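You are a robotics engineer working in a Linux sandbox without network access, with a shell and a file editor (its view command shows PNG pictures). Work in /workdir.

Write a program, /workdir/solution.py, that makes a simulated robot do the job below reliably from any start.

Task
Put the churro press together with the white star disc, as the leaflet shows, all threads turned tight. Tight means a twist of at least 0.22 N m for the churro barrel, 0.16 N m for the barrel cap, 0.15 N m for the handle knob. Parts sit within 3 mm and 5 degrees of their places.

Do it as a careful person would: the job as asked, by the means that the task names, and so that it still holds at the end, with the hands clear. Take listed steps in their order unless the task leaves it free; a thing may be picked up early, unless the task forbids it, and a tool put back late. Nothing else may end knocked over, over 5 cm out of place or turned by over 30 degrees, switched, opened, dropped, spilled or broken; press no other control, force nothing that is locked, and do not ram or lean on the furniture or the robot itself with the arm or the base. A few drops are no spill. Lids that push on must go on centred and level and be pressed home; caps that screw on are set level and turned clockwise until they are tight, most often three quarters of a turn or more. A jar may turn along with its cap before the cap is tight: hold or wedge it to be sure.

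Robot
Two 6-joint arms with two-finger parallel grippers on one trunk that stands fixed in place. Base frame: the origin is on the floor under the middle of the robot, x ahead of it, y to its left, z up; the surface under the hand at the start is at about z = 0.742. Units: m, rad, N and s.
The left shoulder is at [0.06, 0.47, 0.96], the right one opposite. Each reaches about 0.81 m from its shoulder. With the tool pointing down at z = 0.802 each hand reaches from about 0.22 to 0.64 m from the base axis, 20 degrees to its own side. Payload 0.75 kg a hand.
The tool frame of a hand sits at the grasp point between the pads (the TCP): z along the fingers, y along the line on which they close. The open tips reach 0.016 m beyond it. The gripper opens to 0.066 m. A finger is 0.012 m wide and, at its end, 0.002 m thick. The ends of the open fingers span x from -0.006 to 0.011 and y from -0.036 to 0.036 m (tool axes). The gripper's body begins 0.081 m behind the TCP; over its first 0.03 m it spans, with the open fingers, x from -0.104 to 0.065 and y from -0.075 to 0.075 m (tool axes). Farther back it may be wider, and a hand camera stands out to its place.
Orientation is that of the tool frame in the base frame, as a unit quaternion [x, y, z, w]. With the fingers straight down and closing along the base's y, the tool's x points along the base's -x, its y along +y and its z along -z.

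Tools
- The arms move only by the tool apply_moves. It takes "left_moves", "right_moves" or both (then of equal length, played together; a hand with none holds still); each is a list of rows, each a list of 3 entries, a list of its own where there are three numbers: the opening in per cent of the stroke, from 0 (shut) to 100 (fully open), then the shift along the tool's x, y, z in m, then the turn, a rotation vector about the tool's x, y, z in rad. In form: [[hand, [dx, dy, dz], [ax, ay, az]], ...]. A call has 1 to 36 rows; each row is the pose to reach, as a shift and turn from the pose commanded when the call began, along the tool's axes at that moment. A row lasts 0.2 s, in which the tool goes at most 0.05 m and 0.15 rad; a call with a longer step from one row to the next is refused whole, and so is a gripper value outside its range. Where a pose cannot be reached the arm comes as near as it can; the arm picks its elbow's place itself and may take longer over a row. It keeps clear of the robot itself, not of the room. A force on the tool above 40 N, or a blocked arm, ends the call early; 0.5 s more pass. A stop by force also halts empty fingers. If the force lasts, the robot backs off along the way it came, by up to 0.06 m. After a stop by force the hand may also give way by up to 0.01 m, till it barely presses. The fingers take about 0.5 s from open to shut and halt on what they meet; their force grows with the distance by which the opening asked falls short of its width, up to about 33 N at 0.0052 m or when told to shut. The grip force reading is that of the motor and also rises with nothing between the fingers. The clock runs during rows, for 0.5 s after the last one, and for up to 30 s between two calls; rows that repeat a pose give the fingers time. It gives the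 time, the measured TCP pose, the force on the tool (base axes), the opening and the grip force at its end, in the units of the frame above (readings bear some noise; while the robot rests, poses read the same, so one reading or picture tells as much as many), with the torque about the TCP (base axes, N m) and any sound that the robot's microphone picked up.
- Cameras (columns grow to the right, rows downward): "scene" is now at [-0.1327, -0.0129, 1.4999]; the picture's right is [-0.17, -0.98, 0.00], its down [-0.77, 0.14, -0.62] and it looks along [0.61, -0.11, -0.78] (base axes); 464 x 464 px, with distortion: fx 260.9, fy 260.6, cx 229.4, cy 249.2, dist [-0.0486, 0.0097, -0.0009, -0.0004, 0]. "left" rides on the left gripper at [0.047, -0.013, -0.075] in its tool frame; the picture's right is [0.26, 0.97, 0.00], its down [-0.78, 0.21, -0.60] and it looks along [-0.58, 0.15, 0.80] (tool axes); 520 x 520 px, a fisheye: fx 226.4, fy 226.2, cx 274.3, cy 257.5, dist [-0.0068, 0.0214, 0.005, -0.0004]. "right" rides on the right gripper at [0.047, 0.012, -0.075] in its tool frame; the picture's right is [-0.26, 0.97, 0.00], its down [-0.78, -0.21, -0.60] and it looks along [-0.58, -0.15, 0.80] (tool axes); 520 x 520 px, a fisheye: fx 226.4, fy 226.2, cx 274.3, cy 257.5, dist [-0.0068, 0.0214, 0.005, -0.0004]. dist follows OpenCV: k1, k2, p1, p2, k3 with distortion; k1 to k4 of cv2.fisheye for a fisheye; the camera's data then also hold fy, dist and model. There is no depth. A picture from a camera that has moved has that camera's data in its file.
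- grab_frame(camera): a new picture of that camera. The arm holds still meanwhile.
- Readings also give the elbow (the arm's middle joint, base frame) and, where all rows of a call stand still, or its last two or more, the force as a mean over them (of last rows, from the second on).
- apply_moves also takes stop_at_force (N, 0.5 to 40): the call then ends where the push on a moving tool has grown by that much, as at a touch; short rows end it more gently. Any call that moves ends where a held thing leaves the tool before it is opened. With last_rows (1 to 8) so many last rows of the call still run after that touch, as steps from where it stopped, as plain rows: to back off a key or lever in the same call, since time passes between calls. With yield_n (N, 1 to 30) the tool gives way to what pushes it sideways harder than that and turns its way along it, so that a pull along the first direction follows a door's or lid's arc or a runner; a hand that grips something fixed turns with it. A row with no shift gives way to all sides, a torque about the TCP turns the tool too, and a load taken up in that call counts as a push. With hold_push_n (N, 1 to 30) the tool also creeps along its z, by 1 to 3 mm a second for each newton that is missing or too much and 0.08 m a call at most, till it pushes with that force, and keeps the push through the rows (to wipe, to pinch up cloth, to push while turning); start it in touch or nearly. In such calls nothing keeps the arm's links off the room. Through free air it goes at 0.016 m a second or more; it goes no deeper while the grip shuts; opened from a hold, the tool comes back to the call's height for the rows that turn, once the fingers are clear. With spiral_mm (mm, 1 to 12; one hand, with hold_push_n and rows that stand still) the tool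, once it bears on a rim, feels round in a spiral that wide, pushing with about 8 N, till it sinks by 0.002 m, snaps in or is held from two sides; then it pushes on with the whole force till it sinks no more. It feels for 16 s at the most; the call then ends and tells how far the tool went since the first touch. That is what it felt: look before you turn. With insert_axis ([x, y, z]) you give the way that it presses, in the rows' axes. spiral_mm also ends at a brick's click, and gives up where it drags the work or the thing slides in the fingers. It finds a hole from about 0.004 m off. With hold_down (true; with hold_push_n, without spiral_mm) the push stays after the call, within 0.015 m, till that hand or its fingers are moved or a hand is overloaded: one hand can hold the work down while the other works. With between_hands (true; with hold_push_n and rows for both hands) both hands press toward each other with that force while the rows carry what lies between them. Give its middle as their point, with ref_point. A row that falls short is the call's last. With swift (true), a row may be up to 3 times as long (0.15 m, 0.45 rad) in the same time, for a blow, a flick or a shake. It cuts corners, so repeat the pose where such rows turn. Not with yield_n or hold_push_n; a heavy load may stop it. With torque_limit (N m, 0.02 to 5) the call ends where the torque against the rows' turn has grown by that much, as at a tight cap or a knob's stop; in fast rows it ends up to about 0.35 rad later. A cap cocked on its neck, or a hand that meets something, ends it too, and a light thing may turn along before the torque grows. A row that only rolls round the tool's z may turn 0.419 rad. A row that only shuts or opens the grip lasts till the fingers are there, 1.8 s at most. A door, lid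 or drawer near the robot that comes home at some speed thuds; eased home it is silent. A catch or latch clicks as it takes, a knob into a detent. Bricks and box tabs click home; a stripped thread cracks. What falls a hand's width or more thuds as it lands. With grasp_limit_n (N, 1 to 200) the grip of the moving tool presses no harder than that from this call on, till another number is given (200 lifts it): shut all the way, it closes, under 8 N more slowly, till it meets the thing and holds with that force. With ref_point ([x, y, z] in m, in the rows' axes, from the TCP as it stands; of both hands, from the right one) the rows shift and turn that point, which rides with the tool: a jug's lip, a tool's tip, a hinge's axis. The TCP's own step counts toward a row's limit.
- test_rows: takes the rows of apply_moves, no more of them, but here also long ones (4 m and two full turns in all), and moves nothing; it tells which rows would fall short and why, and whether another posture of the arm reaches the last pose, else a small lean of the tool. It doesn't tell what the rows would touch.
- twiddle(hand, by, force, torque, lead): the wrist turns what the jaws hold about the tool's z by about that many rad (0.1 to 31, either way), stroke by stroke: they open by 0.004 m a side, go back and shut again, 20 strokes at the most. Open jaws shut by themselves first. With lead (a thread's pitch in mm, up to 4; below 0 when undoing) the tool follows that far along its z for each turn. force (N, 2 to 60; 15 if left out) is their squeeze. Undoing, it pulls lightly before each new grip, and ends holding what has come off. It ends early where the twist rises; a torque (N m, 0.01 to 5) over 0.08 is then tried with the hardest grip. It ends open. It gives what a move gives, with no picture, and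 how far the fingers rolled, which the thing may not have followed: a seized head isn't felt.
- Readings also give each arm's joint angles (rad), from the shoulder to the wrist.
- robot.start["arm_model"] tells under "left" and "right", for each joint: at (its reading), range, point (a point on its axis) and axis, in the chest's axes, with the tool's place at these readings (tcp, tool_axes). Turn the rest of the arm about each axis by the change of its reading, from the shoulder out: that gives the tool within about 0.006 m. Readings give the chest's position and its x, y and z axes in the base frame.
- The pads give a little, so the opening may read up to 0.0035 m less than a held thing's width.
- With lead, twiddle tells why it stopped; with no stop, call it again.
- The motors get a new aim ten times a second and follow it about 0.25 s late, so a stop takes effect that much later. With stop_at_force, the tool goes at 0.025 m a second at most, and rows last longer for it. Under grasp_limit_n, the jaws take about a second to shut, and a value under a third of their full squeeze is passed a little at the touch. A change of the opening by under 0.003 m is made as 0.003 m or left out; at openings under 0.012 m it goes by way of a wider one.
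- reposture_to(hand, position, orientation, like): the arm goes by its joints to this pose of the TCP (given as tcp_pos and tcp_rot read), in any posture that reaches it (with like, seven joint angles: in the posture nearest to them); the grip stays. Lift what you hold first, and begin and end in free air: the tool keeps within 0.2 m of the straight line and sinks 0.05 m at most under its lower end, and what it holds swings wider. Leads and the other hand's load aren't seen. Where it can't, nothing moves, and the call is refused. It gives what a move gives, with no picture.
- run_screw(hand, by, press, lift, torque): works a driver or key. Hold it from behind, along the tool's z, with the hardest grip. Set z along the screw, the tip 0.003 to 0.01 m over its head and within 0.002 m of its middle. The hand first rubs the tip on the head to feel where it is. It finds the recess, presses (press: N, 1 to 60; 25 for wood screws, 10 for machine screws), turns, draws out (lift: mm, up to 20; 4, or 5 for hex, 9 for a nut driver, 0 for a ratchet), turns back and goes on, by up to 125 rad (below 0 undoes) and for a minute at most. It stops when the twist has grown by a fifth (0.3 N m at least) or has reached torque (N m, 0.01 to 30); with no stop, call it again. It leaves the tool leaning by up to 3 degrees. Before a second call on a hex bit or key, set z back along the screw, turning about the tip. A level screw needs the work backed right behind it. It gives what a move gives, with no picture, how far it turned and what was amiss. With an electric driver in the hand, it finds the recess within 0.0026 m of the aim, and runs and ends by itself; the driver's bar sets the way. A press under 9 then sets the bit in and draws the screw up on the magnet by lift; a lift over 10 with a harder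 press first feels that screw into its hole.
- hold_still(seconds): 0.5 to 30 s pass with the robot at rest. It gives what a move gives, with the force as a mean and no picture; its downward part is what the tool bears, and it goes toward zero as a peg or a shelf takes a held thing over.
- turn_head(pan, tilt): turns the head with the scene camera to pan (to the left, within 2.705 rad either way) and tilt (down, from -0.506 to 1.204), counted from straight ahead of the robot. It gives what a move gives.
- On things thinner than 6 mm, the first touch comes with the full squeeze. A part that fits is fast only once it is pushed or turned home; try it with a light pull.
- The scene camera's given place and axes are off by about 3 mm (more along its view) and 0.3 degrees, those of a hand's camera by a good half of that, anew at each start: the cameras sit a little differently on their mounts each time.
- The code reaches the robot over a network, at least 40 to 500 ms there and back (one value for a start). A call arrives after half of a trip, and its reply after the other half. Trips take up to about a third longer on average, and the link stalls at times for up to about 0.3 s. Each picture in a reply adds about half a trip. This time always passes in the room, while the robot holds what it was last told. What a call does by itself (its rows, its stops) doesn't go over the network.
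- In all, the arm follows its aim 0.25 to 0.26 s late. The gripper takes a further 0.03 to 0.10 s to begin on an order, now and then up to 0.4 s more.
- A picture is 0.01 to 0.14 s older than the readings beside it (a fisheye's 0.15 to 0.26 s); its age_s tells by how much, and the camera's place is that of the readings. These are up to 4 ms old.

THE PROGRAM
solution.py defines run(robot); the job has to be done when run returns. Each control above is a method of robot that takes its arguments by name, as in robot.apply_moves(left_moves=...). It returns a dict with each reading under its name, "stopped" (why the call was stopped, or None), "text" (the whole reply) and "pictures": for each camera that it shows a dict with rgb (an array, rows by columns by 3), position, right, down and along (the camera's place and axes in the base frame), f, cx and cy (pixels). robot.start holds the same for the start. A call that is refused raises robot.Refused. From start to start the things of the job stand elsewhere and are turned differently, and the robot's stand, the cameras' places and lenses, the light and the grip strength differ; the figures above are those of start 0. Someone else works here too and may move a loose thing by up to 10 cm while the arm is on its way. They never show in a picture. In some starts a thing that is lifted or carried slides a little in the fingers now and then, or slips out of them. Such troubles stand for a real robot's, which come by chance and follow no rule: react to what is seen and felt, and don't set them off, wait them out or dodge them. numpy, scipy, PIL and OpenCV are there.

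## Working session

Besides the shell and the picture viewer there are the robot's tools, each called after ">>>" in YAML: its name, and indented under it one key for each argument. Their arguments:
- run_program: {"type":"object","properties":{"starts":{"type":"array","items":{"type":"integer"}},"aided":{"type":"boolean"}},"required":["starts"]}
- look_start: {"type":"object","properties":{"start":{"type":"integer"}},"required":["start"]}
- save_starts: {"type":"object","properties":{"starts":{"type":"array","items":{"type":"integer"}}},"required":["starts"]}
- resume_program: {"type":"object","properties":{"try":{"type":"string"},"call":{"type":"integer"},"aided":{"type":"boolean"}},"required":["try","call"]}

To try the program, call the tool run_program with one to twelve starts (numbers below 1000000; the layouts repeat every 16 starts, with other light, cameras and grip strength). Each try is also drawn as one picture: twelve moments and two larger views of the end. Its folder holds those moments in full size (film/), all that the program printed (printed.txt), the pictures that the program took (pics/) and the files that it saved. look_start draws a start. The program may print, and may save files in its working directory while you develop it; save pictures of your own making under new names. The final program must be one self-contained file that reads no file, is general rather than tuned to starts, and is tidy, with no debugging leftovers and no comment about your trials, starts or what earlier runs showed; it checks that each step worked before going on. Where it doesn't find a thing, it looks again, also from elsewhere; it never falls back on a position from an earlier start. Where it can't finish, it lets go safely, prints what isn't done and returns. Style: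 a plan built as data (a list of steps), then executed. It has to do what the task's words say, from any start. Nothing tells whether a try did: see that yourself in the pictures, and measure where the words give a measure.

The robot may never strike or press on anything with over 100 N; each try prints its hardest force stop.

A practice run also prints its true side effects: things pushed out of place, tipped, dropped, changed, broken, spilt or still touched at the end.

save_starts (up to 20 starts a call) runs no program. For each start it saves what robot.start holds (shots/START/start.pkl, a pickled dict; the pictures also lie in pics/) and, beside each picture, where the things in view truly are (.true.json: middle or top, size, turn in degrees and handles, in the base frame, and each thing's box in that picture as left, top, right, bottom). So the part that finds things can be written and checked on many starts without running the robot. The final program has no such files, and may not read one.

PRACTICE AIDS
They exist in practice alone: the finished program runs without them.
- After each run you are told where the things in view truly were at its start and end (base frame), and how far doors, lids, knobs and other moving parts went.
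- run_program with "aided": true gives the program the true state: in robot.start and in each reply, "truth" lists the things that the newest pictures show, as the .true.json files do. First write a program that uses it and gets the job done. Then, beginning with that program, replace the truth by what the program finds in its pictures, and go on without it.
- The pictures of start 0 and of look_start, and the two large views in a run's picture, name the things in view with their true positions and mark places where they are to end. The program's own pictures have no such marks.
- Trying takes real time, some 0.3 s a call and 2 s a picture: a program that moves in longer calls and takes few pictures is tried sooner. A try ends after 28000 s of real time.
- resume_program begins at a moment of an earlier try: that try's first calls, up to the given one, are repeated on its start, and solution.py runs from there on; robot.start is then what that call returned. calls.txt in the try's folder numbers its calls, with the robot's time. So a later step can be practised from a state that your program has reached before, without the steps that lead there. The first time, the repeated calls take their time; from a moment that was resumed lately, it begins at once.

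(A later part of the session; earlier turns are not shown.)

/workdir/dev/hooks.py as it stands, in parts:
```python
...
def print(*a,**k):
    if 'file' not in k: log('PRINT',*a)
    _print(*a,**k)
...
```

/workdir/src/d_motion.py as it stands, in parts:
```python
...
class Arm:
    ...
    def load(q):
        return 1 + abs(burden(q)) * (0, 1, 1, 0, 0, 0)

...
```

>>> run_program:
  starts: [48,49,50,51,52,53,54,55,56,57,58,59]
  aided: true

```text
start 48: the program ran to its end; ended at 1186 s after 638 calls; force stops 0; side effects: none; picture: runs/043_start48/film.png
truly, at the start (base frame, m): churro press foot middle [0.528, -0.17, 0.757], turned 139.0 degrees; star disc middle [0.365, 0.168, 0.76], turned 88.0 degrees; sealing ring middle [0.28, 0.172, 0.759], turned 88.0 degrees; plunger middle [0.347, -0.031, 0.826], turned 10.0 degrees; cross handle middle [0.436, 0.038, 0.747], turned 152.0 degrees; churro barrel middle [0.66, -0.284, 0.766], turned 114.0 degrees; barrel cap middle [0.354, -0.18, 0.749], turned 12.0 degrees; handle knob middle [0.433, -0.165, 0.749], turned -68.0 degrees; disc board middle [0.365, 0.168, 0.748], turned -92.0 degrees; ribbon disc middle [0.45, 0.165, 0.76], turned 88.0 degrees; clamp bar middle [0.496, 0.287, 0.746], turned -92.0 degrees; hoof yoke middle [0.508, 0.362, 0.775], turned -92.0 degrees; leaflet middle [0.754, 0.051, 0.872], turned -87.0 degrees
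truly, at the end (base frame, m): churro press foot middle [0.324, -0.074, 0.757], turned -147.0 degrees; cross handle middle [0.324, -0.074, 0.925], turned 50.0 degrees; churro barrel middle [0.324, -0.074, 0.827], turned 24.0 degrees; barrel cap middle [0.324, -0.074, 0.889], turned 143.0 degrees; handle knob middle [0.324, -0.075, 0.941], turned -68.0 degrees; wooden post middle [0.347, 0.475, 0.753], turned -92.0 degrees; wooden brace middle [0.35, 0.675, 0.748], turned -92.0 degrees; brown pizza box right front ear middle [0.41, -0.706, 0.741], turned to -0.0 degrees (shut 90.0, open 0.0); ham stand board middle [0.517, 0.612, 0.764], turned -92.0 degrees; glide ring middle [0.363, 0.772, 0.744], turned 88.0 degrees; hoof yoke middle [0.508, 0.362, 0.775], turned -92.0 degrees
truly, parts that move: brown pizza box right front ear turns from 90 (shut) to 0 (open) degrees: -0 at the start, -0 to -0 on the way, -0 at the end; brown pizza box inner wall turns from 90 (shut) to 0 (open) degrees: 0 at the start, 0 to 0 on the way, 0 at the end
done 13 calls 637

start 49: the program ran to its end; ended at 1259 s after 695 calls; force stops 0; side effects: none; picture: runs/043_start49/film.png
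truly, at the start (base frame, m): churro press foot middle [0.586, -0.044, 0.757], turned -85.0 degrees; star disc middle [0.412, 0.283, 0.76], turned 76.0 degrees; sealing ring middle [0.33, 0.303, 0.759], turned 76.0 degrees; plunger middle [0.474, -0.045, 0.825], turned 49.0 degrees; cross handle middle [0.366, -0.054, 0.746], turned -50.0 degrees; churro barrel middle [0.548, 0.058, 0.766], turned -178.0 degrees; barrel cap middle [0.394, 0.126, 0.749], turned -55.0 degrees; handle knob middle [0.532, 0.151, 0.748], turned -9.0 degrees; disc board middle [0.412, 0.283, 0.748], turned -104.0 degrees; ribbon disc middle [0.495, 0.262, 0.76], turned 76.0 degrees; clamp bar middle [0.519, 0.388, 0.746], turned -90.0 degrees; hoof yoke middle [0.529, 0.463, 0.775], turned -90.0 degrees; wooden post middle [0.365, 0.57, 0.753], turned -90.0 degrees; leaflet middle [0.764, 0.087, 0.872], turned -92.0 degrees
truly, at the end (base frame, m): churro press foot middle [0.316, -0.077, 0.757], turned 154.0 degrees; plunger middle [0.317, -0.077, 0.853], turned 86.0 degrees; cross handle middle [0.317, -0.078, 0.924], turned -91.0 degrees; churro barrel middle [0.316, -0.077, 0.827], turned 116.0 degrees; barrel cap middle [0.316, -0.077, 0.888], turned 57.0 degrees; handle knob middle [0.317, -0.078, 0.941], turned -29.0 degrees; wooden post middle [0.365, 0.57, 0.753], turned -90.0 degrees; brown pizza box right front ear middle [0.466, -0.608, 0.74], turned to -0.0 degrees (shut 90.0, open 0.0); wooden brace middle [0.361, 0.77, 0.748], turned -90.0 degrees; hoof yoke middle [0.529, 0.463, 0.775], turned -90.0 degrees; disc board middle [0.411, 0.281, 0.748], turned -103.0 degrees; brown pizza box right side middle [0.466, -0.725, 0.74], turned to 0.0 degrees (shut 90.0,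 open 0.0)
truly, parts that move: brown pizza box right front ear turns from 90 (shut) to 0 (open) degrees: -0 at the start, -0 to -0 on the way, -0 at the end; brown pizza box inner wall turns from 90 (shut) to 0 (open) degrees: 0 at the start, 0 to 0 on the way, 0 at the end; brown pizza box wall top turns from 90 (shut) to 0 (open) degrees: -0 at the start, -0 to -0 on the way, -0 at the end; brown pizza box right side turns from 90 (shut) to 0 (open) degrees: 0 at the start, 0 to 0 on the way, 0 at the end
site foot: the handle is not where it should be
done 13 calls 694

start 50: the program ran to its end; ended at 1424 s after 733 calls; force stops 0; side effects: none; picture: runs/043_start50/film.png
truly, at the start (base frame, m): churro press foot middle [0.464, 0.131, 0.761], turned 174.0 degrees; star disc middle [0.393, 0.275, 0.764], turned 92.0 degrees; sealing ring middle [0.308, 0.271, 0.763], turned 92.0 degrees; plunger middle [0.356, 0.097, 0.83], turned -86.0 degrees; cross handle middle [0.555, -0.039, 0.751], turned -176.0 degrees; churro barrel middle [0.335, -0.097, 0.77], turned 70.0 degrees; barrel cap middle [0.597, 0.122, 0.753], turned -77.0 degrees; handle knob middle [0.445, 0.388, 0.753], turned 168.0 degrees; disc board middle [0.393, 0.275, 0.752], turned -88.0 degrees; ribbon disc middle [0.478, 0.279, 0.764], turned 92.0 degrees; clamp bar middle [0.48, 0.455, 0.75], turned -83.0 degrees; hoof yoke middle [0.481, 0.53, 0.779], turned -83.0 degrees; wooden post middle [0.305, 0.617, 0.757], turned -83.0 degrees
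truly, at the end (base frame, m): churro press foot middle [0.326, -0.071, 0.761], turned 129.0 degrees; cross handle middle [0.325, -0.07, 0.929], turned 49.0 degrees; churro barrel middle [0.326, -0.071, 0.831], turned -154.0 degrees; barrel cap middle [0.326, -0.071, 0.893], turned 67.0 degrees; handle knob middle [0.325, -0.071, 0.945], turned 92.0 degrees; wooden post middle [0.305, 0.617, 0.757], turned -83.0 degrees; hoof yoke middle [0.481, 0.53, 0.779], turned -83.0 degrees; clamp bar middle [0.48, 0.455, 0.75], turned -83.0 degrees; disc board middle [0.4, 0.271, 0.752], turned -87.0 degrees; wooden brace middle [0.276, 0.815, 0.752], turned -83.0 degrees; brown pizza box right front ear middle [0.549, -0.54, 0.745], turned to -0.0 degrees (shut 90.0, open 0.0)
truly, parts that move: brown pizza box right front ear turns from 90 (shut) to 0 (open) degrees: -0 at the start, -0 to -0 on the way, -0 at the end; brown pizza box inner wall turns from 90 (shut) to 0 (open) degrees: 0 at the start, 0 to 0 on the way, 0 at the end; brown pizza box wall top turns from 90 (shut) to 0 (open) degrees: -0 at the start, -0 to -0 on the way, -0 at the end; brown pizza box front wall turns from 90 (shut) to 0 (open) degrees: -0 at the start, -0 to -0 on the way, -0 at the end
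site foot: the cap is not where it should be
done 13 calls 732

start 51: the program ran to its end; ended at 1462 s after 644 calls; force stops 0; side effects: none; picture: runs/043_start51/film.png
truly, at the start (base frame, m): churro press foot middle [0.568, -0.169, 0.76], turned 168.0 degrees; star disc middle [0.509, 0.162, 0.763], turned 85.0 degrees; sealing ring middle [0.424, 0.169, 0.762], turned 85.0 degrees; plunger middle [0.504, -0.264, 0.829], turned -18.0 degrees; cross handle middle [0.586, 0.035, 0.75], turned 61.0 degrees; churro barrel middle [0.367, -0.172, 0.769], turned 170.0 degrees; barrel cap middle [0.388, -0.007, 0.752], turned -96.0 degrees; handle knob middle [0.451, -0.086, 0.752], turned 177.0 degrees; disc board middle [0.509, 0.162, 0.751], turned -95.0 degrees; clamp bar middle [0.515, 0.262, 0.749], turned -89.0 degrees; ribbon disc middle [0.593, 0.155, 0.763], turned 85.0 degrees; hoof yoke middle [0.523, 0.337, 0.778], turned -89.0 degrees; wooden post middle [0.356, 0.44, 0.756], turned -89.0 degrees
truly, at the end (base frame, m): churro press foot middle [0.322, -0.072, 0.76], turned -122.0 degrees; plunger middle [0.322, -0.072, 0.857], turned 47.0 degrees; cross handle middle [0.322, -0.072, 0.928], turned -132.0 degrees; churro barrel middle [0.322, -0.072, 0.83], turned -85.0 degrees; barrel cap middle [0.322, -0.072, 0.892], turned -14.0 degrees; handle knob middle [0.322, -0.072, 0.944], turned 178.0 degrees; wooden post middle [0.356, 0.44, 0.756], turned -89.0 degrees; wooden brace middle [0.347, 0.64, 0.751], turned -89.0 degrees; glide ring middle [0.355, 0.738, 0.747], turned 91.0 degrees; ham stand board middle [0.518, 0.587, 0.767], turned -89.0 degrees
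truly, parts that move: brown pizza box inner wall turns from 90 (shut) to 0 (open) degrees: 0 at the start, 0 to 0 on the way, 0 at the end
put_on knob: the knob is not where it should be
done 13 calls 643

start 52: the program ran to its end; ended at 1274 s after 653 calls; force stops 0; side effects: none; picture: runs/043_start52/film.png
truly, at the start (base frame, m): churro press foot middle [0.352, -0.039, 0.753], turned 9.0 degrees; star disc middle [0.344, 0.13, 0.756], turned 90.0 degrees; sealing ring middle [0.259, 0.129, 0.755], turned 90.0 degrees; plunger middle [0.555, -0.222, 0.821], turned -59.0 degrees; cross handle middle [0.315, -0.32, 0.742], turned 31.0 degrees; churro barrel middle [0.35, -0.198, 0.762], turned -159.0 degrees; barrel cap middle [0.525, -0.026, 0.745], turned 178.0 degrees; handle knob middle [0.505, 0.059, 0.745], turned -11.0 degrees; ribbon disc middle [0.429, 0.13, 0.756], turned 90.0 degrees; disc board middle [0.344, 0.13, 0.744], turned -90.0 degrees; clamp bar middle [0.438, 0.277, 0.742], turned -86.0 degrees; hoof yoke middle [0.443, 0.352, 0.771], turned -86.0 degrees; leaflet middle [0.724, 0.048, 0.868], turned -81.0 degrees
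truly, at the end (base frame, m): churro press foot middle [0.351, -0.04, 0.753], turned -39.0 degrees; plunger middle [0.351, -0.04, 0.849], turned -80.0 degrees; cross handle middle [0.352, -0.041, 0.92], turned 100.0 degrees; churro barrel middle [0.351, -0.04, 0.823], turned -49.0 degrees; barrel cap middle [0.351, -0.04, 0.884], turned -84.0 degrees; handle knob middle [0.61, 0.018, 0.745], turned -61.0 degrees; wooden post middle [0.271, 0.448, 0.749], turned -86.0 degrees; wooden brace middle [0.252, 0.647, 0.744], turned -86.0 degrees; ham stand board middle [0.425, 0.602, 0.76], turned -86.0 degrees; glide ring middle [0.255, 0.745, 0.74], turned 94.0 degrees; hoof yoke middle [0.443, 0.352, 0.771], turned -86.0 degrees; brown pizza box right front ear middle [0.458, -0.72, 0.737], turned to -0.0 degrees (shut 90.0, open 0.0)
truly, parts that move: brown pizza box right front ear turns from 90 (shut) to 0 (open) degrees: -0 at the start, -0 to -0 on the way, -0 at the end; brown pizza box inner wall turns from 90 (shut) to 0 (open) degrees: 0 at the start, 0 to 0 on the way, 0 at the end; brown pizza box wall top turns from 90 (shut) to 0 (open) degrees: -0 at the start, -0 to -0 on the way, -0 at the end
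put_on knob: the right arm fell short: stopped in row 20 (right hand): the held thing left the tool; the commanded pose is now the measured one
put_on knob: the knob stopped 7 mm short
put_on knob: the knob is not where it should be
put_on knob: no hand can take the knob as it lies
done 11 calls 652

start 53: the program ran to its end; ended at 1071 s after 614 calls; force stops 0; side effects: none; picture: runs/043_start53/film.png
truly, at the start (base frame, m): churro press foot middle [0.576, -0.242, 0.75], turned 58.0 degrees; star disc middle [0.671, 0.154, 0.753], turned 59.0 degrees; sealing ring middle [0.598, 0.198, 0.752], turned 59.0 degrees; plunger middle [0.648, -0.139, 0.819], turned 63.0 degrees; cross handle middle [0.453, -0.097, 0.74], turned 111.0 degrees; churro barrel middle [0.546, 0.056, 0.759], turned -86.0 degrees; barrel cap middle [0.36, -0.051, 0.742], turned 39.0 degrees; handle knob middle [0.432, 0.017, 0.742], turned -117.0 degrees; disc board middle [0.671, 0.154, 0.741], turned -121.0 degrees
truly, at the end (base frame, m): churro press foot middle [0.324, -0.086, 0.75], turned 48.0 degrees; plunger middle [0.323, -0.085, 0.847], turned 143.0 degrees; cross handle middle [0.323, -0.085, 0.918], turned 54.0 degrees; churro barrel middle [0.324, -0.086, 0.82], turned -130.0 degrees; barrel cap middle [0.324, -0.086, 0.882], turned 119.0 degrees; handle knob middle [0.323, -0.085, 0.934], turned -144.0 degrees; brown pizza box inner wall middle [0.253, -0.573, 0.734], turned to 0.0 degrees (shut 90.0, open 0.0); brown pizza box wall top middle [0.236, -0.594, 0.734], turned to -0.0 degrees (shut 90.0, open 0.0); brown pizza box front wall middle [0.218, -0.615, 0.734], turned to -0.0 degrees (shut 90.0, open 0.0); brown pizza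 box right front ear middle [0.135, -0.541, 0.734], turned to -0.0 degrees (shut 90.0, open 0.0); brown pizza box left front ear middle [0.303, -0.685, 0.734], turned to -0.0 degrees (shut 90.0, open 0.0); brown pizza box middle [0.142, -0.702, 0.734], turned 139.0 degrees; brown pizza box right side middle [0.059, -0.63, 0.734], turned to 0.0 degrees (shut 90.0, open 0.0); brown pizza box left side middle [0.226, -0.774, 0.734], turned to 0.0 degrees (shut 90.0, open 0.0)
truly, parts that move: brown pizza box inner wall turns from 90 (shut) to 0 (open) degrees: 0 at the start, 0 to 0 on the way, 0 at the end; brown pizza box wall top turns from 90 (shut) to 0 (open) degrees: -0 at the start, -0 to -0 on the way, -0 at the end; brown pizza box front wall turns from 90 (shut) to 0 (open) degrees: -0 at the start, -0 to -0 on the way, -0 at the end; brown pizza box right front ear turns from 90 (shut) to 0 (open) degrees: -0 at the start, -0 to -0 on the way, -0 at the end; brown pizza box left front ear turns from 90 (shut) to 0 (open) degrees: -0 at the start, -0 to -0 on the way, -0 at the end; brown pizza box right side turns from 90 (shut) to 0 (open) degrees: 0 at the start, 0 to 0 on the way, 0 at the end; brown pizza box left side turns from 90 (shut) to 0 (open) degrees: 0 at the start, 0 to 0 on the way, 0 at the end
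done 13 calls 613

start 54: the program ran to its end; ended at 1375 s after 640 calls; force stops 0; side effects: none; picture: runs/043_start54/film.png
truly, at the start (base frame, m): churro press foot middle [0.58, 0.179, 0.765], turned -148.0 degrees; star disc middle [0.509, 0.339, 0.768], turned 98.0 degrees; sealing ring middle [0.425, 0.327, 0.767], turned 98.0 degrees; plunger middle [0.307, 0.027, 0.833], turned 86.0 degrees; cross handle middle [0.456, -0.17, 0.754], turned 143.0 degrees; churro barrel middle [0.432, 0.048, 0.774], turned 18.0 degrees; barrel cap middle [0.488, -0.068, 0.757], turned 73.0 degrees; handle knob middle [0.603, -0.02, 0.756], turned 13.0 degrees; disc board middle [0.509, 0.339, 0.756], turned -82.0 degrees; ribbon disc middle [0.593, 0.35, 0.768], turned 98.0 degrees; clamp bar middle [0.509, 0.431, 0.754], turned -85.0 degrees; hoof yoke middle [0.512, 0.507, 0.783], turned -85.0 degrees
truly, at the end (base frame, m): churro press foot middle [0.345, -0.08, 0.765], turned 132.0 degrees; plunger middle [0.345, -0.08, 0.861], turned 46.0 degrees; cross handle middle [0.344, -0.08, 0.932], turned -131.0 degrees; churro barrel middle [0.345, -0.08, 0.835], turned 93.0 degrees; barrel cap middle [0.345, -0.08, 0.896], turned -180.0 degrees; handle knob middle [0.344, -0.08, 0.949], turned 75.0 degrees; wooden post middle [0.337, 0.598, 0.761], turned -85.0 degrees; hoof yoke middle [0.512, 0.507, 0.783], turned -85.0 degrees; clamp bar middle [0.509, 0.431, 0.754], turned -85.0 degrees; wooden brace middle [0.314, 0.797, 0.756], turned -85.0 degrees
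truly, parts that move: brown pizza box inner wall turns from 90 (shut) to 0 (open) degrees: 0 at the start, 0 to 0 on the way, 0 at the end; brown pizza box wall top turns from 90 (shut) to 0 (open) degrees: -0 at the start, -0 to -0 on the way, -0 at the end; brown pizza box right front ear turns from 90 (shut) to 0 (open) degrees: -0 at the start, -0 to -0 on the way, -0 at the end; brown pizza box front wall turns from 90 (shut) to 0 (open) degrees: -0 at the start, -0 to -0 on the way, -0 at the end
site foot: the foot is not where it should be
done 13 calls 639

start 55: the program ran to its end; ended at 2802 s after 1717 calls; force stops 0; side effects: none; picture: runs/043_start55/film.png
truly, at the start (base frame, m): churro press foot middle [0.551, 0.115, 0.763], turned -4.0 degrees; star disc middle [0.452, 0.271, 0.766], turned 102.0 degrees; sealing ring middle [0.369, 0.254, 0.765], turned 102.0 degrees; plunger middle [0.385, -0.16, 0.831], turned 24.0 degrees; cross handle middle [0.362, -0.044, 0.752], turned 148.0 degrees; churro barrel middle [0.505, -0.096, 0.771], turned 36.0 degrees; barrel cap middle [0.444, 0.055, 0.755], turned -98.0 degrees; handle knob middle [0.566, 0.004, 0.754], turned 37.0 degrees; ribbon disc middle [0.535, 0.288, 0.766], turned 102.0 degrees; disc board middle [0.452, 0.271, 0.754], turned -78.0 degrees; clamp bar middle [0.51, 0.387, 0.752], turned -92.0 degrees; hoof yoke middle [0.522, 0.461, 0.781], turned -92.0 degrees; wooden post middle [0.361, 0.573, 0.759], turned -92.0 degrees; leaflet middle [0.752, 0.128, 0.877], turned -81.0 degrees
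truly, at the end (base frame, m): churro press foot middle [0.325, -0.061, 0.763], turned -27.0 degrees; plunger middle [0.385, -0.16, 0.831], turned 24.0 degrees; cross handle middle [0.305, 0.093, 0.752], turned -180.0 degrees; churro barrel middle [0.325, -0.061, 0.833], turned 145.0 degrees; barrel cap middle [0.444, 0.055, 0.755], turned -98.0 degrees; handle knob middle [0.566, 0.004, 0.754], turned 37.0 degrees; wooden post middle [0.361, 0.573, 0.759], turned -92.0 degrees; brown pizza box right front ear middle [0.429, -0.607, 0.746], turned to -0.0 degrees (shut 90.0, open 0.0); hoof yoke middle [0.522, 0.461, 0.781], turned -92.0 degrees; wooden brace middle [0.362, 0.774, 0.754], turned -92.0 degrees; brown pizza box right side middle [0.425, -0.724, 0.746], turned to 0.0 degrees (shut 90.0, open 0.0); clamp bar middle [0.51, 0.387, 0.752], turned -92.0 degrees; brown pizza box inner wall middle [0.541, -0.558, 0.746], turned to 0.0 degrees (shut 90.0, open 0.0)
truly, parts that move: brown pizza box right front ear turns from 90 (shut) to 0 (open) degrees: -0 at the start, -0 to -0 on the way, -0 at the end; brown pizza box right side turns from 90 (shut) to 0 (open) degrees: 0 at the start, 0 to 0 on the way, 0 at the end; brown pizza box inner wall turns from 90 (shut) to 0 (open) degrees: 0 at the start, 0 to 0 on the way, 0 at the end; brown pizza box wall top turns from 90 (shut) to 0 (open) degrees: -0 at the start, -0 to -0 on the way, -0 at the end
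drop_in ring: the left arm fell short: stopped in row 18 (left hand): the held thing left the tool; the commanded pose is now the measured one
tighten barrel: the barrel does not draw tight
tighten barrel: the barrel does not draw tight
tighten barrel: the barrel does not draw tight
tighten barrel: the barrel does not draw tight
done 5 calls 1716

start 56: the program ran to its end; ended at 1226 s after 584 calls; force stops 0; side effects: none; picture: runs/043_start56/film.png
truly, at the start (base frame, m): churro press foot middle [0.4, -0.201, 0.753], turned 35.0 degrees; star disc middle [0.459, 0.164, 0.756], turned 100.0 degrees; sealing ring middle [0.375, 0.149, 0.755], turned 100.0 degrees; plunger middle [0.462, 0.042, 0.821], turned 81.0 degrees; cross handle middle [0.567, -0.136, 0.742], turned 161.0 degrees; churro barrel middle [0.554, 0.02, 0.762], turned -19.0 degrees; barrel cap middle [0.349, 0.03, 0.745], turned 175.0 degrees; handle knob middle [0.295, -0.205, 0.744], turned 70.0 degrees; disc board middle [0.459, 0.164, 0.744], turned -80.0 degrees; ribbon disc middle [0.542, 0.179, 0.756], turned 100.0 degrees
truly, at the end (base frame, m): churro press foot middle [0.323, -0.08, 0.753], turned 65.0 degrees; plunger middle [0.323, -0.08, 0.849], turned 137.0 degrees; cross handle middle [0.323, -0.08, 0.92], turned -130.0 degrees; churro barrel middle [0.323, -0.08, 0.823], turned -159.0 degrees; barrel cap middle [0.323, -0.08, 0.884], turned -158.0 degrees; handle knob middle [0.323, -0.08, 0.937], turned 156.0 degrees; wooden post middle [0.378, 0.46, 0.749], turned -90.0 degrees; wooden brace middle [0.374, 0.66, 0.744], turned -90.0 degrees; glide ring middle [0.383, 0.758, 0.739], turned 90.0 degrees
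done 13 calls 583

start 57: the program ran to its end; ended at 1329 s after 692 calls; force stops 0; side effects: none; picture: runs/043_start57/film.png
truly, at the start (base frame, m): churro press foot middle [0.505, -0.173, 0.748], turned 138.0 degrees; star disc middle [0.512, 0.157, 0.751], turned 84.0 degrees; sealing ring middle [0.427, 0.166, 0.75], turned 84.0 degrees; plunger middle [0.631, -0.064, 0.817], turned -82.0 degrees; cross handle middle [0.377, -0.019, 0.738], turned -93.0 degrees; churro barrel middle [0.613, 0.029, 0.757], turned 8.0 degrees; barrel cap middle [0.642, -0.147, 0.74], turned -47.0 degrees; handle knob middle [0.424, 0.07, 0.74], turned -3.0 degrees; disc board middle [0.512, 0.157, 0.739], turned -96.0 degrees; ribbon disc middle [0.596, 0.149, 0.751], turned 84.0 degrees
truly, at the end (base frame, m): churro press foot middle [0.344, -0.149, 0.748], turned 127.0 degrees; plunger middle [0.343, -0.149, 0.845], turned -174.0 degrees; cross handle middle [0.343, -0.148, 0.916], turned -82.0 degrees; churro barrel middle [0.344, -0.149, 0.818], turned 143.0 degrees; barrel cap middle [0.344, -0.149, 0.88], turned -175.0 degrees; handle knob middle [0.343, -0.149, 0.932], turned -88.0 degrees; wooden post middle [0.408, 0.557, 0.744], turned -91.0 degrees; wooden brace middle [0.406, 0.757, 0.739], turned -91.0 degrees; brown pizza box right front ear middle [0.496, -0.622, 0.732], turned to -0.0 degrees (shut 90.0, open 0.0)
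truly, parts that move: brown pizza box right front ear turns from 90 (shut) to 0 (open) degrees: -0 at the start, -0 to -0 on the way, -0 at the end; brown pizza box inner wall turns from 90 (shut) to 0 (open) degrees: 0 at the start, 0 to 0 on the way, 0 at the end; brown pizza box wall top turns from 90 (shut) to 0 (open) degrees: -0 at the start, -0 to -0 on the way, -0 at the end; brown pizza box front wall turns from 90 (shut) to 0 (open) degrees: -0 at the start, -0 to -0 on the way, -0 at the end
put_on barrel: the right arm fell short: stopped in row 11 (right hand): the held thing left the tool; the commanded pose is now the measured one
done 13 calls 691

start 58: the program ran to its end; ended at 1206 s after 689 calls; force stops 0; side effects: none; picture: runs/043_start58/film.png
truly, at the start (base frame, m): churro press foot middle [0.56, -0.146, 0.755], turned 153.0 degrees; star disc middle [0.434, 0.237, 0.758], turned 99.0 degrees; sealing ring middle [0.35, 0.223, 0.757], turned 99.0 degrees; plunger middle [0.464, -0.04, 0.824], turned 71.0 degrees; cross handle middle [0.55, 0.094, 0.745], turned 174.0 degrees; churro barrel middle [0.716, -0.144, 0.764], turned 104.0 degrees; barrel cap middle [0.316, -0.171, 0.747], turned -176.0 degrees; handle knob middle [0.442, -0.164, 0.747], turned 123.0 degrees; disc board middle [0.434, 0.237, 0.746], turned -81.0 degrees; ribbon disc middle [0.518, 0.251, 0.758], turned 99.0 degrees
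truly, at the end (base frame, m): churro press foot middle [0.315, -0.059, 0.755], turned -135.0 degrees; plunger middle [0.315, -0.058, 0.852], turned 136.0 degrees; cross handle middle [0.315, -0.058, 0.923], turned -132.0 degrees; churro barrel middle [0.315, -0.059, 0.825], turned -46.0 degrees; barrel cap middle [0.315, -0.059, 0.887], turned 151.0 degrees; handle knob middle [0.315, -0.058, 0.939], turned 133.0 degrees; wooden post middle [0.387, 0.547, 0.751], turned -91.0 degrees; wooden brace middle [0.386, 0.747, 0.746], turned -91.0 degrees; brown pizza box right front ear middle [0.474, -0.633, 0.739], turned to -0.0 degrees (shut 90.0, open 0.0); hoof yoke middle [0.551, 0.437, 0.773], turned -91.0 degrees
truly, parts that move: brown pizza box right front ear turns from 90 (shut) to 0 (open) degrees: -0 at the start, -0 to -0 on the way, -0 at the end; brown pizza box inner wall turns from 90 (shut) to 0 (open) degrees: 0 at the start, 0 to 0 on the way, 0 at the end; brown pizza box wall top turns from 90 (shut) to 0 (open) degrees: -0 at the start, -0 to -0 on the way, -0 at the end; brown pizza box front wall turns from 90 (shut) to 0 (open) degrees: -0 at the start, -0 to -0 on the way, -0 at the end; brown pizza box left front ear turns from 90 (shut) to 0 (open) degrees: -0 at the start, -0 to -0 on the way, -0 at the end
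done 13 calls 688

start 59: the program ran to its end; ended at 1419 s after 690 calls; force stops 0; side effects: none; picture: runs/043_start59/film.png
truly, at the start (base frame, m): churro press foot middle [0.443, -0.013, 0.748], turned -117.0 degrees; star disc middle [0.462, 0.119, 0.751], turned 88.0 degrees; sealing ring middle [0.377, 0.121, 0.75], turned 88.0 degrees; plunger middle [0.291, -0.167, 0.817], turned -5.0 degrees; cross handle middle [0.412, -0.118, 0.738], turned -162.0 degrees; churro barrel middle [0.532, -0.23, 0.757], turned -37.0 degrees; barrel cap middle [0.398, -0.302, 0.74], turned 64.0 degrees; handle knob middle [0.565, -0.006, 0.74], turned 108.0 degrees; disc board middle [0.462, 0.119, 0.739], turned -92.0 degrees; ribbon disc middle [0.547, 0.116, 0.751], turned 88.0 degrees; clamp bar middle [0.473, 0.285, 0.737], turned -87.0 degrees; hoof yoke middle [0.479, 0.361, 0.766], turned -87.0 degrees; wooden post middle [0.308, 0.458, 0.744], turned -87.0 degrees; leaflet middle [0.734, 0.091, 0.863], turned -83.0 degrees
truly, at the end (base frame, m): churro press foot middle [0.293, -0.054, 0.748], turned -162.0 degrees; cross handle middle [0.293, -0.054, 0.916], turned -90.0 degrees; churro barrel middle [0.293, -0.054, 0.818], turned -73.0 degrees; barrel cap middle [0.293, -0.054, 0.88], turned 96.0 degrees; handle knob middle [0.293, -0.054, 0.932], turned -113.0 degrees; wooden post middle [0.308, 0.458, 0.744], turned -87.0 degrees; wooden brace middle [0.292, 0.658, 0.739], turned -87.0 degrees; ham stand board middle [0.465, 0.61, 0.755], turned -87.0 degrees; glide ring middle [0.296, 0.756, 0.735], turned 93.0 degrees; hoof yoke middle [0.479, 0.361, 0.766], turned -87.0 degrees
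truly, parts that move: brown pizza box inner wall turns from 90 (shut) to 0 (open) degrees: 0 at the start, 0 to 0 on the way, 0 at the end; brown pizza box right front ear turns from 90 (shut) to 0 (open) degrees: -0 at the start, -0 to -0 on the way, -0 at the end; brown pizza box wall top turns from 90 (shut) to 0 (open) degrees: -0 at the start, -0 to -0 on the way, -0 at the end
drop_in ring: the left arm fell short: stopped in row 5 (left hand): the held thing left the tool; the commanded pose is now the measured one
done 13 calls 689
```

```bash
cd /workdir; X='boar|ribb' W=190 ./lg 043_start55 | sed -n '/STEP 2 /,$p' | grep -v "see " | awk '!/twist/ || (++k%4==0)' | head -64 | cut -c1-170
```

```text
89 STEP 2 drop_in ring t None real 297
90 PICK ring l 0.0 0.002
99 = 0.0067 ring [0.366, 0.256, 0.799] yaw 95.0 tilt 0
100 > apply_moves stopped in row 18 (left hand): the held thing left the tool; the commanded pose is now the measured one
101 PRINT drop_in ring: the left arm fell short: stopped in row 18 (left hand): the held thing left the tool; the commanded pose is now the measured one
101 RECOVER
106 SURVEY
130 = boar[-4 -1 -5] ribb[-4 -1 -1] foot[-3 -2 -1] cap[-3 -2 -1] hand[-4 -2 -0] ring[-3 -1 -2] star[-3 -3 -2] plun[-4 -3 1] barr[-2 -2 0] knob[-2 -2 0]
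130 STEP 2 drop_in ring t 330.6 real 426
131 CHECK_SEATED right ring
132 = [-1.06 -0.61 2.36] ring [0.325, -0.052, 0.776] yaw 114.0 tilt 13 foot [0.325, -0.051, 0.763] yaw -19.0 tilt 0
132 MARK 3
132 STEP 3 put_on barrel t None real 441
133 PICK barrel l -1.57 0.1
143 = 0.0496 barrel [0.504, -0.095, 0.802] yaw -26.0 tilt 91
143 SET_DOWN barrel [ 0.39 -0.01 0.74]
156 PICK barrel r 0.0 0.1
170 = 0.0491 barrel [0.395, -0.004, 0.846] yaw 165.0 tilt 1
171 roll -2.8 2.7999999999999803 0.0560959252345266 0.08132837243814868
173 LINE_UP barrel foot
211 = [ 1.02 -1.79 0.03 0. 0.12 0.19] barrel [0.327, -0.052, 0.845] yaw 165.0 tilt 1 foot [0.325, -0.051, 0.763] yaw -19.0 tilt 0
218 CHECK_SEATED right barrel
219 = [ 0.3 -0.03 1.2 ] barrel [0.326, -0.05, 0.838] yaw 75.0 tilt 0 foot [0.326, -0.05, 0.763] yaw -22.0 tilt 0
219 MARK 4
219 STEP 4 screw barrel t None real 616
220 roll -2.8 2.7999999999999803 0.06115681066944123 0.1096102526277173
234 twist 0.05 6.59 0.0487 barrel [0.326, -0.052, 0.836] yaw 178.0 tilt 0 foot [0.326, -0.052, 0.763] yaw -25.0 tilt 0
238 depth [ 0.21 -0. 31.3 ] 29.6 barrel [0.326, -0.053, 0.835] yaw 115.0 tilt 0 foot [0.326, -0.053, 0.763] yaw -26.0 tilt 0
257 twist 0.0 1.0 0.0487 barrel [0.325, -0.056, 0.833] yaw -138.0 tilt 0 foot [0.325, -0.056, 0.763] yaw -28.0 tilt 0
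261 twist 0.05 0.28 0.0487 barrel [0.325, -0.056, 0.833] yaw -179.0 tilt 0 foot [0.325, -0.056, 0.763] yaw -28.0 tilt 0
267 depth [ 0.19 -0.02 28.76] 26.9 barrel [0.325, -0.057, 0.833] yaw 159.0 tilt 0 foot [0.325, -0.057, 0.763] yaw -29.0 tilt 0
268 MARK 5
268 STEP 5 tighten barrel t 602.8 real 707
268 STEADY foot
280 roll -1.3000000000000052 -0.8000000000000069 -0.020443492635837536 0.023333508787384428
295 twist 0.04 -0.13 0.0491 barrel [0.325, -0.057, 0.833] yaw 159.0 tilt 0 foot [0.325, -0.057, 0.763] yaw -28.0 tilt 0
299 twist 0.17 -0.26 0.0487 barrel [0.325, -0.057, 0.833] yaw 157.0 tilt 0 foot [0.325, -0.057, 0.763] yaw -28.0 tilt 0
303 twist 0.3 -0.39 0.0487 barrel [0.325, -0.057, 0.833] yaw 155.0 tilt 0 foot [0.325, -0.057, 0.763] yaw -29.0 tilt 0
307 twist 0.23 -0.58 0.0476 barrel [0.326, -0.056, 0.833] yaw 154.0 tilt 0 foot [0.326, -0.056, 0.763] yaw -28.0 tilt 0
310 depth [ 0.17 -0.12 28.83] 26.7 barrel [0.326, -0.056, 0.833] yaw 154.0 tilt 0 foot [0.326, -0.056, 0.763] yaw -28.0 tilt 0
323 twist 0.37 -0.89 0.0487 barrel [0.326, -0.056, 0.833] yaw 154.0 tilt 0 foot [0.326, -0.056, 0.763] yaw -28.0 tilt 0
327 twist 0.22 -1.05 0.0481 barrel [0.326, -0.056, 0.833] yaw 153.0 tilt 0 foot [0.326, -0.056, 0.763] yaw -28.0 tilt 0
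330 depth [ 0.17 -0.12 28.55] 26.5 barrel [0.326, -0.056, 0.833] yaw 153.0 tilt 0 foot [0.326, -0.056, 0.763] yaw -28.0 tilt 0
342 twist 0.08 -1.39 0.0463 barrel [0.327, -0.055, 0.833] yaw 153.0 tilt 0 foot [0.327, -0.056, 0.763] yaw -28.0 tilt 0
346 depth [ 0.17 -0.09 28.42] 26.3 barrel [0.327, -0.055, 0.833] yaw 153.0 tilt 1 foot [0.327, -0.056, 0.763] yaw -28.0 tilt 1
359 twist 0.25 -1.69 0.048 barrel [0.327, -0.055, 0.833] yaw 153.0 tilt 0 foot [0.327, -0.056, 0.763] yaw -28.0 tilt 0
363 twist 0.23 -1.83 0.0471 barrel [0.327, -0.055, 0.833] yaw 153.0 tilt 0 foot [0.327, -0.056, 0.763] yaw -28.0 tilt 0
368 depth [ 0.16 -0.04 28.3 ] 26.0 barrel [0.326, -0.055, 0.833] yaw 153.0 tilt 1 foot [0.327, -0.056, 0.763] yaw -28.0 tilt 1
384 twist 0.35 -2.24 0.0481 barrel [0.327, -0.055, 0.833] yaw 153.0 tilt 1 foot [0.327, -0.056, 0.763] yaw -28.0 tilt 1
388 twist 0.14 -2.48 0.0444 barrel [0.329, -0.053, 0.833] yaw 153.0 tilt 2 foot [0.329, -0.055, 0.764] yaw -28.0 tilt 2
391 depth [ 0.14 0.01 28.14] 25.8 barrel [0.326, -0.055, 0.833] yaw 152.0 tilt 1 foot [0.327, -0.056, 0.764] yaw -28.0 tilt 1
407 twist 0.31 -2.69 0.048 barrel [0.327, -0.055, 0.833] yaw 152.0 tilt 1 foot [0.327, -0.056, 0.763] yaw -28.0 tilt 1
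411 twist 0.04 -2.85 0.0459 barrel [0.329, -0.054, 0.833] yaw 153.0 tilt 1 foot [0.328, -0.055, 0.763] yaw -28.0 tilt 1
415 depth [ 0.14 0.07 28.04] 25.6 barrel [0.326, -0.055, 0.834] yaw 152.0 tilt 1 foot [0.327, -0.056, 0.764] yaw -28.0 tilt 1
429 twist 0.23 -3.24 0.047 barrel [0.327, -0.055, 0.833] yaw 152.0 tilt 1 foot [0.327, -0.056, 0.763] yaw -28.0 tilt 1
435 depth [ 0.13 0.12 27.98] 25.4 barrel [0.327, -0.055, 0.834] yaw 152.0 tilt 1 foot [0.327, -0.056, 0.764] yaw -28.0 tilt 1
449 twist 0.12 -3.47 0.0485 barrel [0.326, -0.055, 0.833] yaw 152.0 tilt 1 foot [0.327, -0.056, 0.763] yaw -28.0 tilt 1
455 depth [ 0.11 0.17 27.95] 25.2 barrel [0.327, -0.054, 0.834] yaw 152.0 tilt 2 foot [0.327, -0.056, 0.764] yaw -28.0 tilt 2
472 twist 0.13 -3.9 0.0481 barrel [0.327, -0.054, 0.833] yaw 152.0 tilt 2 foot [0.327, -0.056, 0.764] yaw -28.0 tilt 2
476 twist 0.2 -4.14 0.0458 barrel [0.328, -0.053, 0.834] yaw 152.0 tilt 2 foot [0.328, -0.056, 0.764] yaw -28.0 tilt 2
480 depth [ 0.11 0.23 27.93] 25.0 barrel [0.327, -0.054, 0.834] yaw 152.0 tilt 2 foot [0.327, -0.056, 0.764] yaw -28.0 tilt 2
492 twist 0.16 -4.46 0.047 barrel [0.327, -0.054, 0.833] yaw 152.0 tilt 1 foot [0.327, -0.056, 0.763] yaw -28.0 tilt 1
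497 depth [ 0.1 0.28 27.79] 24.8 barrel [0.327, -0.054, 0.834] yaw 152.0 tilt 2 foot [0.327, -0.056, 0.764] yaw -28.0 tilt 2
508 twist 0.08 -4.91 0.0471 barrel [0.327, -0.054, 0.833] yaw 152.0 tilt 1 foot [0.327, -0.056, 0.764] yaw -28.0 tilt 1
```

```bash
cd /workdir; X='boar|ribb' W=150 ./lg 043_start52 | sed -n '/STEP 11 /,$p' | head -70
```

```text
406 STEP 11 put_on knob t 740.3 real 1150
407 see s foot:0.82[5 -1 -1] cap:0.83[6 -2 1] hand:0.99[5 -1 -0] plun:1.00[5 -1 -0] barr:0.93[6 -1 0] knob:0.96[6 -1 -2]
407 PICK knob r -0.78 0.0095
409 see r knob:0.98[6 -1 -2]
411 see r knob:0.90[5 -0 -2]
416 see r knob:0.96[6 -2 -1]
416 = 0.0269 knob [0.505, 0.059, 0.778] yaw -11.0 tilt 0
416 SET_DOWN knob [ 0.28 -0.21 0.73]
417 > apply_moves stopped in row 20 (right hand): the held thing left the tool; the commanded pose is now the measured one
418 PRINT put_on knob: the right arm fell short: stopped in row 20 (right hand): the held thing left the tool; the commanded pose is now the measured 
418 RECOVER
422 SURVEY
445 = boar[6 -2 -6] ribb[6 -2 -2] foot[5 -2 -2] cap[5 -2 -1] hand[6 -2 -1] ring[4 -2 -1] star[4 -3 -2] plun[5 -2 -2] barr[6 -2 -3] knob[4 -2 -2]
445 STEP 11 put_on knob t 842.7 real 1232
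446 see s foot:0.83[5 -2 -2] cap:0.88[5 -2 -1] hand:0.95[6 -2 -1] plun:1.00[5 -2 -2] barr:0.93[5 -2 -3] knob:0.99[4 -2 -2]
446 PICK knob r 0.0 0.0095
448 see r foot:0.94[5 -1 -2] knob:0.75[3 -3 -2]
450 see r foot:1.00[5 -1 -2] knob:0.76[3 -3 -2]
454 see r foot:1.00[5 -1 -2] knob:0.67[3 -3 -2]
454 = 0.0269 knob [0.461, -0.213, 0.778] yaw 67.0 tilt 180
455 STEADY handle
459 see l foot:0.79[5 -1 -2] cap:0.91[5 -2 -1] hand:0.89[6 -2 -1] plun:0.83[5 -2 -2] barr:0.98[5 -2 -3]
461 see l foot:0.79[5 -1 -2] cap:0.95[5 -1 -1] hand:0.92[6 -2 -1] plun:0.74[5 -2 -2] barr:0.94[5 -2 -3]
463 roll -2.8 2.7999999999999803 0.019200494560304718 0.030238818208467647
465 see l foot:0.87[5 -1 -2] cap:1.00[5 -1 -1] hand:0.92[5 -2 -1] plun:0.81[4 -2 -2] barr:1.00[5 -2 -3] knob:0.73[6 -2 -1]
466 see r foot:1.00[5 -1 -2] cap:0.88[5 -1 -1] hand:0.60[6 -1 -1] plun:0.54[5 -1 -2] barr:1.00[5 -1 -3] knob:0.78[5 -2 -2]
466 LINE_UP knob plunger
468 see l foot:0.86[5 -1 -2] cap:1.00[5 -1 -2] hand:0.71[6 -2 -1] plun:0.65[5 -2 -2] barr:1.00[5 -1 -3] knob:0.57[5 -2 -3]
469 see r foot:1.00[5 -1 -2] cap:0.86[5 -1 -2] hand:0.62[5 -2 -1] barr:0.99[5 -2 -3] knob:0.75[5 -2 -3]
476 see l foot:0.85[5 -1 -2] cap:1.00[5 -1 -2] hand:0.66[6 -2 -1] plun:0.73[6 -2 -2] barr:0.97[5 -1 -3] knob:0.73[-1 -12 2]
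477 see r foot:0.98[5 -1 -2] cap:0.88[5 -1 -2] hand:0.59[6 -2 -1] barr:1.00[5 -1 -3] knob:0.73[4 -4 1]
482 see l foot:0.80[5 -1 -2] cap:1.00[6 -1 -2] hand:0.55[6 -2 -1] plun:0.49[5 -2 -2] barr:0.97[6 -1 -3] knob:0.79[-1 -10 7]
483 see r foot:0.82[6 -1 -2] cap:0.85[6 -1 -2] hand:0.57[6 -1 -1] barr:0.93[6 -1 -3] knob:0.59[3 -6 3]
496 see l foot:0.87[5 -1 -2] cap:1.00[5 -1 -2] hand:0.45[6 -2 -1] plun:0.37[6 -2 -2] barr:1.00[5 -2 -3] knob:0.61[2 -7 6]
497 see r foot:0.89[5 -1 -2] cap:0.86[6 -1 -2] hand:0.58[6 -2 -1] plun:0.24[6 -2 -2] barr:1.00[6 -1 -3] knob:0.60[6 -1 -2]
504 see l foot:0.88[5 -1 -1] cap:0.99[5 -1 -2] hand:0.52[6 -2 -1] plun:0.71[6 -2 -2] barr:1.00[5 -2 -3] knob:0.75[-2 -11 4]
505 see r foot:0.80[5 -1 -1] cap:0.90[5 -1 -2] hand:0.62[6 -2 -1] barr:0.99[5 -1 -3] knob:0.71[3 -4 2]
515 see l foot:0.88[5 -1 -1] cap:0.99[5 -1 -2] hand:0.55[6 -2 -2] plun:0.52[6 -2 -3] barr:1.00[5 -1 -3] knob:0.62[-1 -10 8]
516 see r foot:0.86[5 -1 -1] cap:0.85[6 -1 -2] hand:0.62[6 -2 -2] barr:0.95[6 -1 -3] knob:0.60[3 -5 2]
516 = [-0.44 -0.1 0.66 1.79 0.25 0.47] knob [0.353, -0.038, 0.946] yaw 104.0 tilt 169 plunger [0.35, -0.041, 0.849] yaw -79.0 tilt 0
519 see l foot:0.81[6 -1 -1] cap:1.00[6 -1 -2] hand:0.53[7 -2 -3] plun:0.42[6 -2 -3] barr:0.97[6 -1 -3] knob:0.75[-0 -10 7]
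520 see r foot:0.85[6 -1 -1] cap:0.82[6 -1 -2] hand:0.60[7 -1 -3] barr:1.00[6 -1 -3] knob:0.65[3 -5 2]
526 see l foot:0.84[5 -1 -1] cap:1.00[5 -1 -2] hand:0.56[7 -1 -2] plun:0.66[6 -1 -3] barr:0.97[5 -1 -3] knob:0.73[0 -7 7]
527 see r foot:0.80[5 -1 -1] cap:0.85[5 -1 -2] hand:0.70[7 -1 -3] barr:0.95[5 -1 -3] knob:0.64[4 -4 2]
527 PRINT put_on knob: the knob stopped 7 mm short
527 RECOVER
533 SURVEY
549 = boar[7 -2 -5] ribb[7 -2 -1] foot[5 -1 -1] cap[5 -1 -1] hand[5 -1 -0] ring[4 -1 -1] star[5 -2 -2] plun[5 -1 -2] barr[5 -1 -2] knob[0 -1 0]
549 SET_DOWN knob [ 0.28 -0.21 0.73]
551 see r knob:0.69[1 1 0]
558 see r knob:0.88[2 1 -2]
558 STEP 11 put_on knob t None real 1746
559 see s foot:0.83[5 -1 -1] cap:0.87[4 -1 -1] hand:0.99[5 -1 -0] plun:1.00[5 -1 -2] barr:0.93[5 -1 -2] knob:0.92[2 1 -2]
559 PICK knob r 0.0 0.0095
561 see r knob:0.73[2 -1 -2]
563 see r knob:0.67[2 -1 -2]
567 see r knob:0.66[3 -0 -2]
567 = 0.027 knob [0.276, -0.211, 0.779] yaw -1.0 tilt 180
568 STEADY handle
572 see l foot:0.83[5 -1 -2] cap:0.93[5 -1 -1] hand:0.90[6 -1 -0] plun:1.00[5 -1 -1] barr:0.98[5 -1 -2]
574 see l foot:0.76[5 -1 -2] cap:0.93[5 -1 -1] hand:0.88[5 -1 -0] plun:0.98[5 -1 -2] barr:0.98[5 -1 -2]
576 roll -2.8 2.7999999999999803 0.01572477500024981 0.028578782106061636
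578 see l foot:0.81[5 -1 -1] cap:0.99[4 -1 -1] hand:0.94[5 -1 -1] plun:1.00[5 -1 -2] barr:0.97[5 -1 -2] knob:0.71[6 -1 -2]
579 see r foot:1.00[5 -1 -2] cap:0.86[5 -1 -1] hand:0.66[6 -1 -1] plun:0.73[5 -1 -2] barr:1.00[5 -1 -2] knob:0.83[6 -1 -2]
579 LINE_UP knob plunger
581 see l foot:0.83[5 -1 -1] cap:1.00[5 -1 -1] hand:0.77[6 -1 -1] plun:0.73[5 -1 -2] barr:0.97[5 -1 -2] knob:0.57[4 -3 -2]
582 see r foot:0.99[5 -1 -1] cap:0.86[5 -1 -1] hand:0.64[6 -1 -1] barr:1.00[5 -1 -2] knob:0.71[5 -2 -2]
585 see l foot:0.83[5 -1 -1] cap:1.00[5 -1 -1] hand:0.66[6 -1 -1] plun:0.81[5 -1 -2] barr:0.97[5 -1 -2] knob:0.64[4 -3 -2]
586 see r foot:0.95[5 -1 -1] cap:0.89[5 -1 -1] hand:0.63[6 -1 -1] barr:0.96[5 -1 -2] knob:0.76[5 -2 -2]
588 see l foot:0.87[5 -1 -1] cap:1.00[5 -1 -1] hand:0.69[6 -1 -1] plun:0.91[5 -1 -2] barr:0.97[5 -1 -3] knob:0.59[4 -2 -2]
```

```bash
cd /workdir; X='boar|ribb' W=190 ./lg 043_start55 | sed -n '/STEP 5 /,$p' | grep "twist\|depth" | awk '/twist/{printf "%s/%s/%s ",$3,$5*1000,$11} /depth/{print ""}' | head -8 | cut -c1-330; for s in 48 49 50 51 52 53 54 56 57 58 59; do echo -n "$s: "; for st in 5 8 12; do ./lg 043_start$s | sed -n "/STEP $st /,/CHECK/p" | grep "twist" | tail -5 | awk '{printf "%s ",$3} END{printf "(%s)| ",$5*1000}'; done; echo; done; cd dev; python - <<'E'
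import pickle
for s in (55,54,53,52,51):
    C=pickle.load(open(f'/workdir/runs/043_start{s}/calls.pkl','rb'))
    print(s,max(c[3].get('right_grip_force',0) for c in C),max(c[3].get('left_grip_force',0) for c in C))
E
```

```text
0.04/49.1/159.0 0.14/49/158.0 0.14/48.8/158.0 0.11/48.7/158.0 0.17/48.7/157.0 0.22/48.7/156.0 0.26/48.7/156.0 0.28/48.7/155.0 0.3/48.7/155.0 0.4/48.7/155.0 0.34/48.7/154.0 0.13/48.2/154.0 0.23/47.6/154.0 
0.07/49.3/154.0 0.31/48.7/154.0 0.34/48.7/154.0 0.37/48.7/154.0 0.41/48.7/154.0 0.34/48.8/153.0 0.16/48.4/153.0 0.22/48.1/153.0 
0.14/48.4/153.0 0.32/48.1/153.0 0.21/47.2/153.0 0.08/46.3/153.0 0.2/44.5/154.0 
0.2/48.4/153.0 0.16/48.2/153.0 0.25/48/153.0 0.27/48/153.0 0.33/48.1/153.0 0.18/47.2/153.0 0.23/47.1/153.0 0.09/46/153.0 0.18/44.4/153.0 
0.12/48.5/153.0 0.35/48.1/153.0 0.2/47.2/153.0 0.31/47.1/153.0 0.11/46/153.0 0.14/44.4/153.0 
0.16/48.4/152.0 0.2/48.1/153.0 0.27/48/152.0 0.31/48/152.0 0.31/48.1/152.0 0.18/47.2/153.0 0.3/47.1/152.0 0.04/45.9/153.0 0.26/44.5/153.0 
0.11/48.2/152.0 0.33/47.9/152.0 0.23/47/152.0 0.32/46.9/152.0 0.16/45.6/153.0 0.25/45.3/153.0 
0.12/48.5/152.0 0.32/48.1/152.0 0.14/47.2/152.0 0.23/45.2/153.0 
48: 0.29 0.44 0.59 (48.8)| 0.32 0.33 0.31 0.43 0.42 (56.4)| 0.32 0.31 0.31 0.33 0.39 (26.4)| 
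49: 0.28 0.33 0.38 0.4 0.43 (49.3)| 0.27 0.27 0.3 0.33 0.33 (57.2)| 0.25 0.24 0.29 0.32 0.35 (26.6)| 
50: 0.15 0.24 0.27 0.42 0.57 (48.5)| 0.28 0.37 0.3 0.46 0.36 (56.9)| 0.25 0.24 0.25 0.32 0.34 (26.4)| 
51: 0.24 0.36 0.36 0.42 0.42 (49.3)| 0.3 0.3 0.31 0.37 0.58 (56.3)| 0.31 0.32 0.3 0.34 0.38 (26.4)| 
52: 0.27 0.42 0.5 (48.5)| 0.28 0.3 0.29 0.33 0.37 (56.6)| (0)| 
53: 0.24 0.39 0.48 (49)| 0.3 0.31 0.27 0.38 0.35 (56.3)| 0.24 0.29 0.28 0.32 0.32 (26.3)| 
54: 0.25 0.43 0.53 (48.7)| 0.34 0.32 0.26 0.43 0.48 (56.8)| 0.25 0.23 0.28 0.32 0.32 (26.3)| 
56: 0.25 0.46 0.47 (48.6)| 0.26 0.31 0.3 0.37 0.37 (57)| 0.22 0.27 0.29 0.33 0.33 (26.4)| 
57: 0.2 0.27 0.39 0.5 (48.6)| 0.32 0.29 0.31 0.36 0.36 (56.3)| 0.26 0.29 0.31 0.35 0.36 (26.3)| 
58: 0.12 0.19 0.32 0.41 0.41 (48.8)| 0.27 0.25 0.31 0.34 0.34 (57.3)| 0.18 0.27 0.29 0.39 0.55 (25.9)| 
59: 0.03 0.02 0.06 0.44 0.5 (48.8)| 0.3 0.44 0.28 0.42 0.55 (56.4)| 0.28 0.28 0.3 0.37 0.32 (26.4)| 
55 21.7 22.0
54 33.8 33.9
53 32.7 32.7
52 33.7 33.7
51 33.0 32.7
```

```bash
cd /workdir/dev; python - <<'E'
import pickle,glob
G={}
for f in sorted(glob.glob('/workdir/runs/*/calls.pkl')):
    try: C=pickle.load(open(f,'rb'))
    except Exception: continue
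    s=int(f.split('start')[1].split('/')[0]); g=max([0]+[c[-1].get(k+'_grip_force',0) for c in C for k in('left','right') if isinstance(c[-1],dict)])
    G[s]=max(G.get(s,0),g)
print(sorted(G.items(),key=lambda x:x[1]))
E
```

```text
[(21, 0.1), (13, 0.2), (17, 0.2), (18, 0.2), (19, 0.2), (22, 0.2), (23, 0.2), (25, 0.2), (26, 0.2), (31, 0.2), (29, 0.3), (59, 20.8), (49, 20.9), (41, 21.2), (55, 22.0), (37, 23.0), (16, 23.5), (42, 23.5), (58, 23.9), (28, 24.7), (34, 24.8), (48, 25.0), (40, 27.3), (38, 28.7), (33, 28.9), (45, 29.7), (57, 29.9), (50, 31.8), (27, 32.0), (53, 32.7), (56, 32.8), (20, 32.9), (51, 33.0), (14, 33.4), (32, 33.7), (52, 33.7), (36, 33.8), (39, 33.8), (44, 33.8), (8, 33.9), (43, 33.9), (46, 33.9), (47, 33.9), (54, 33.9), (35, 34.0)]
```

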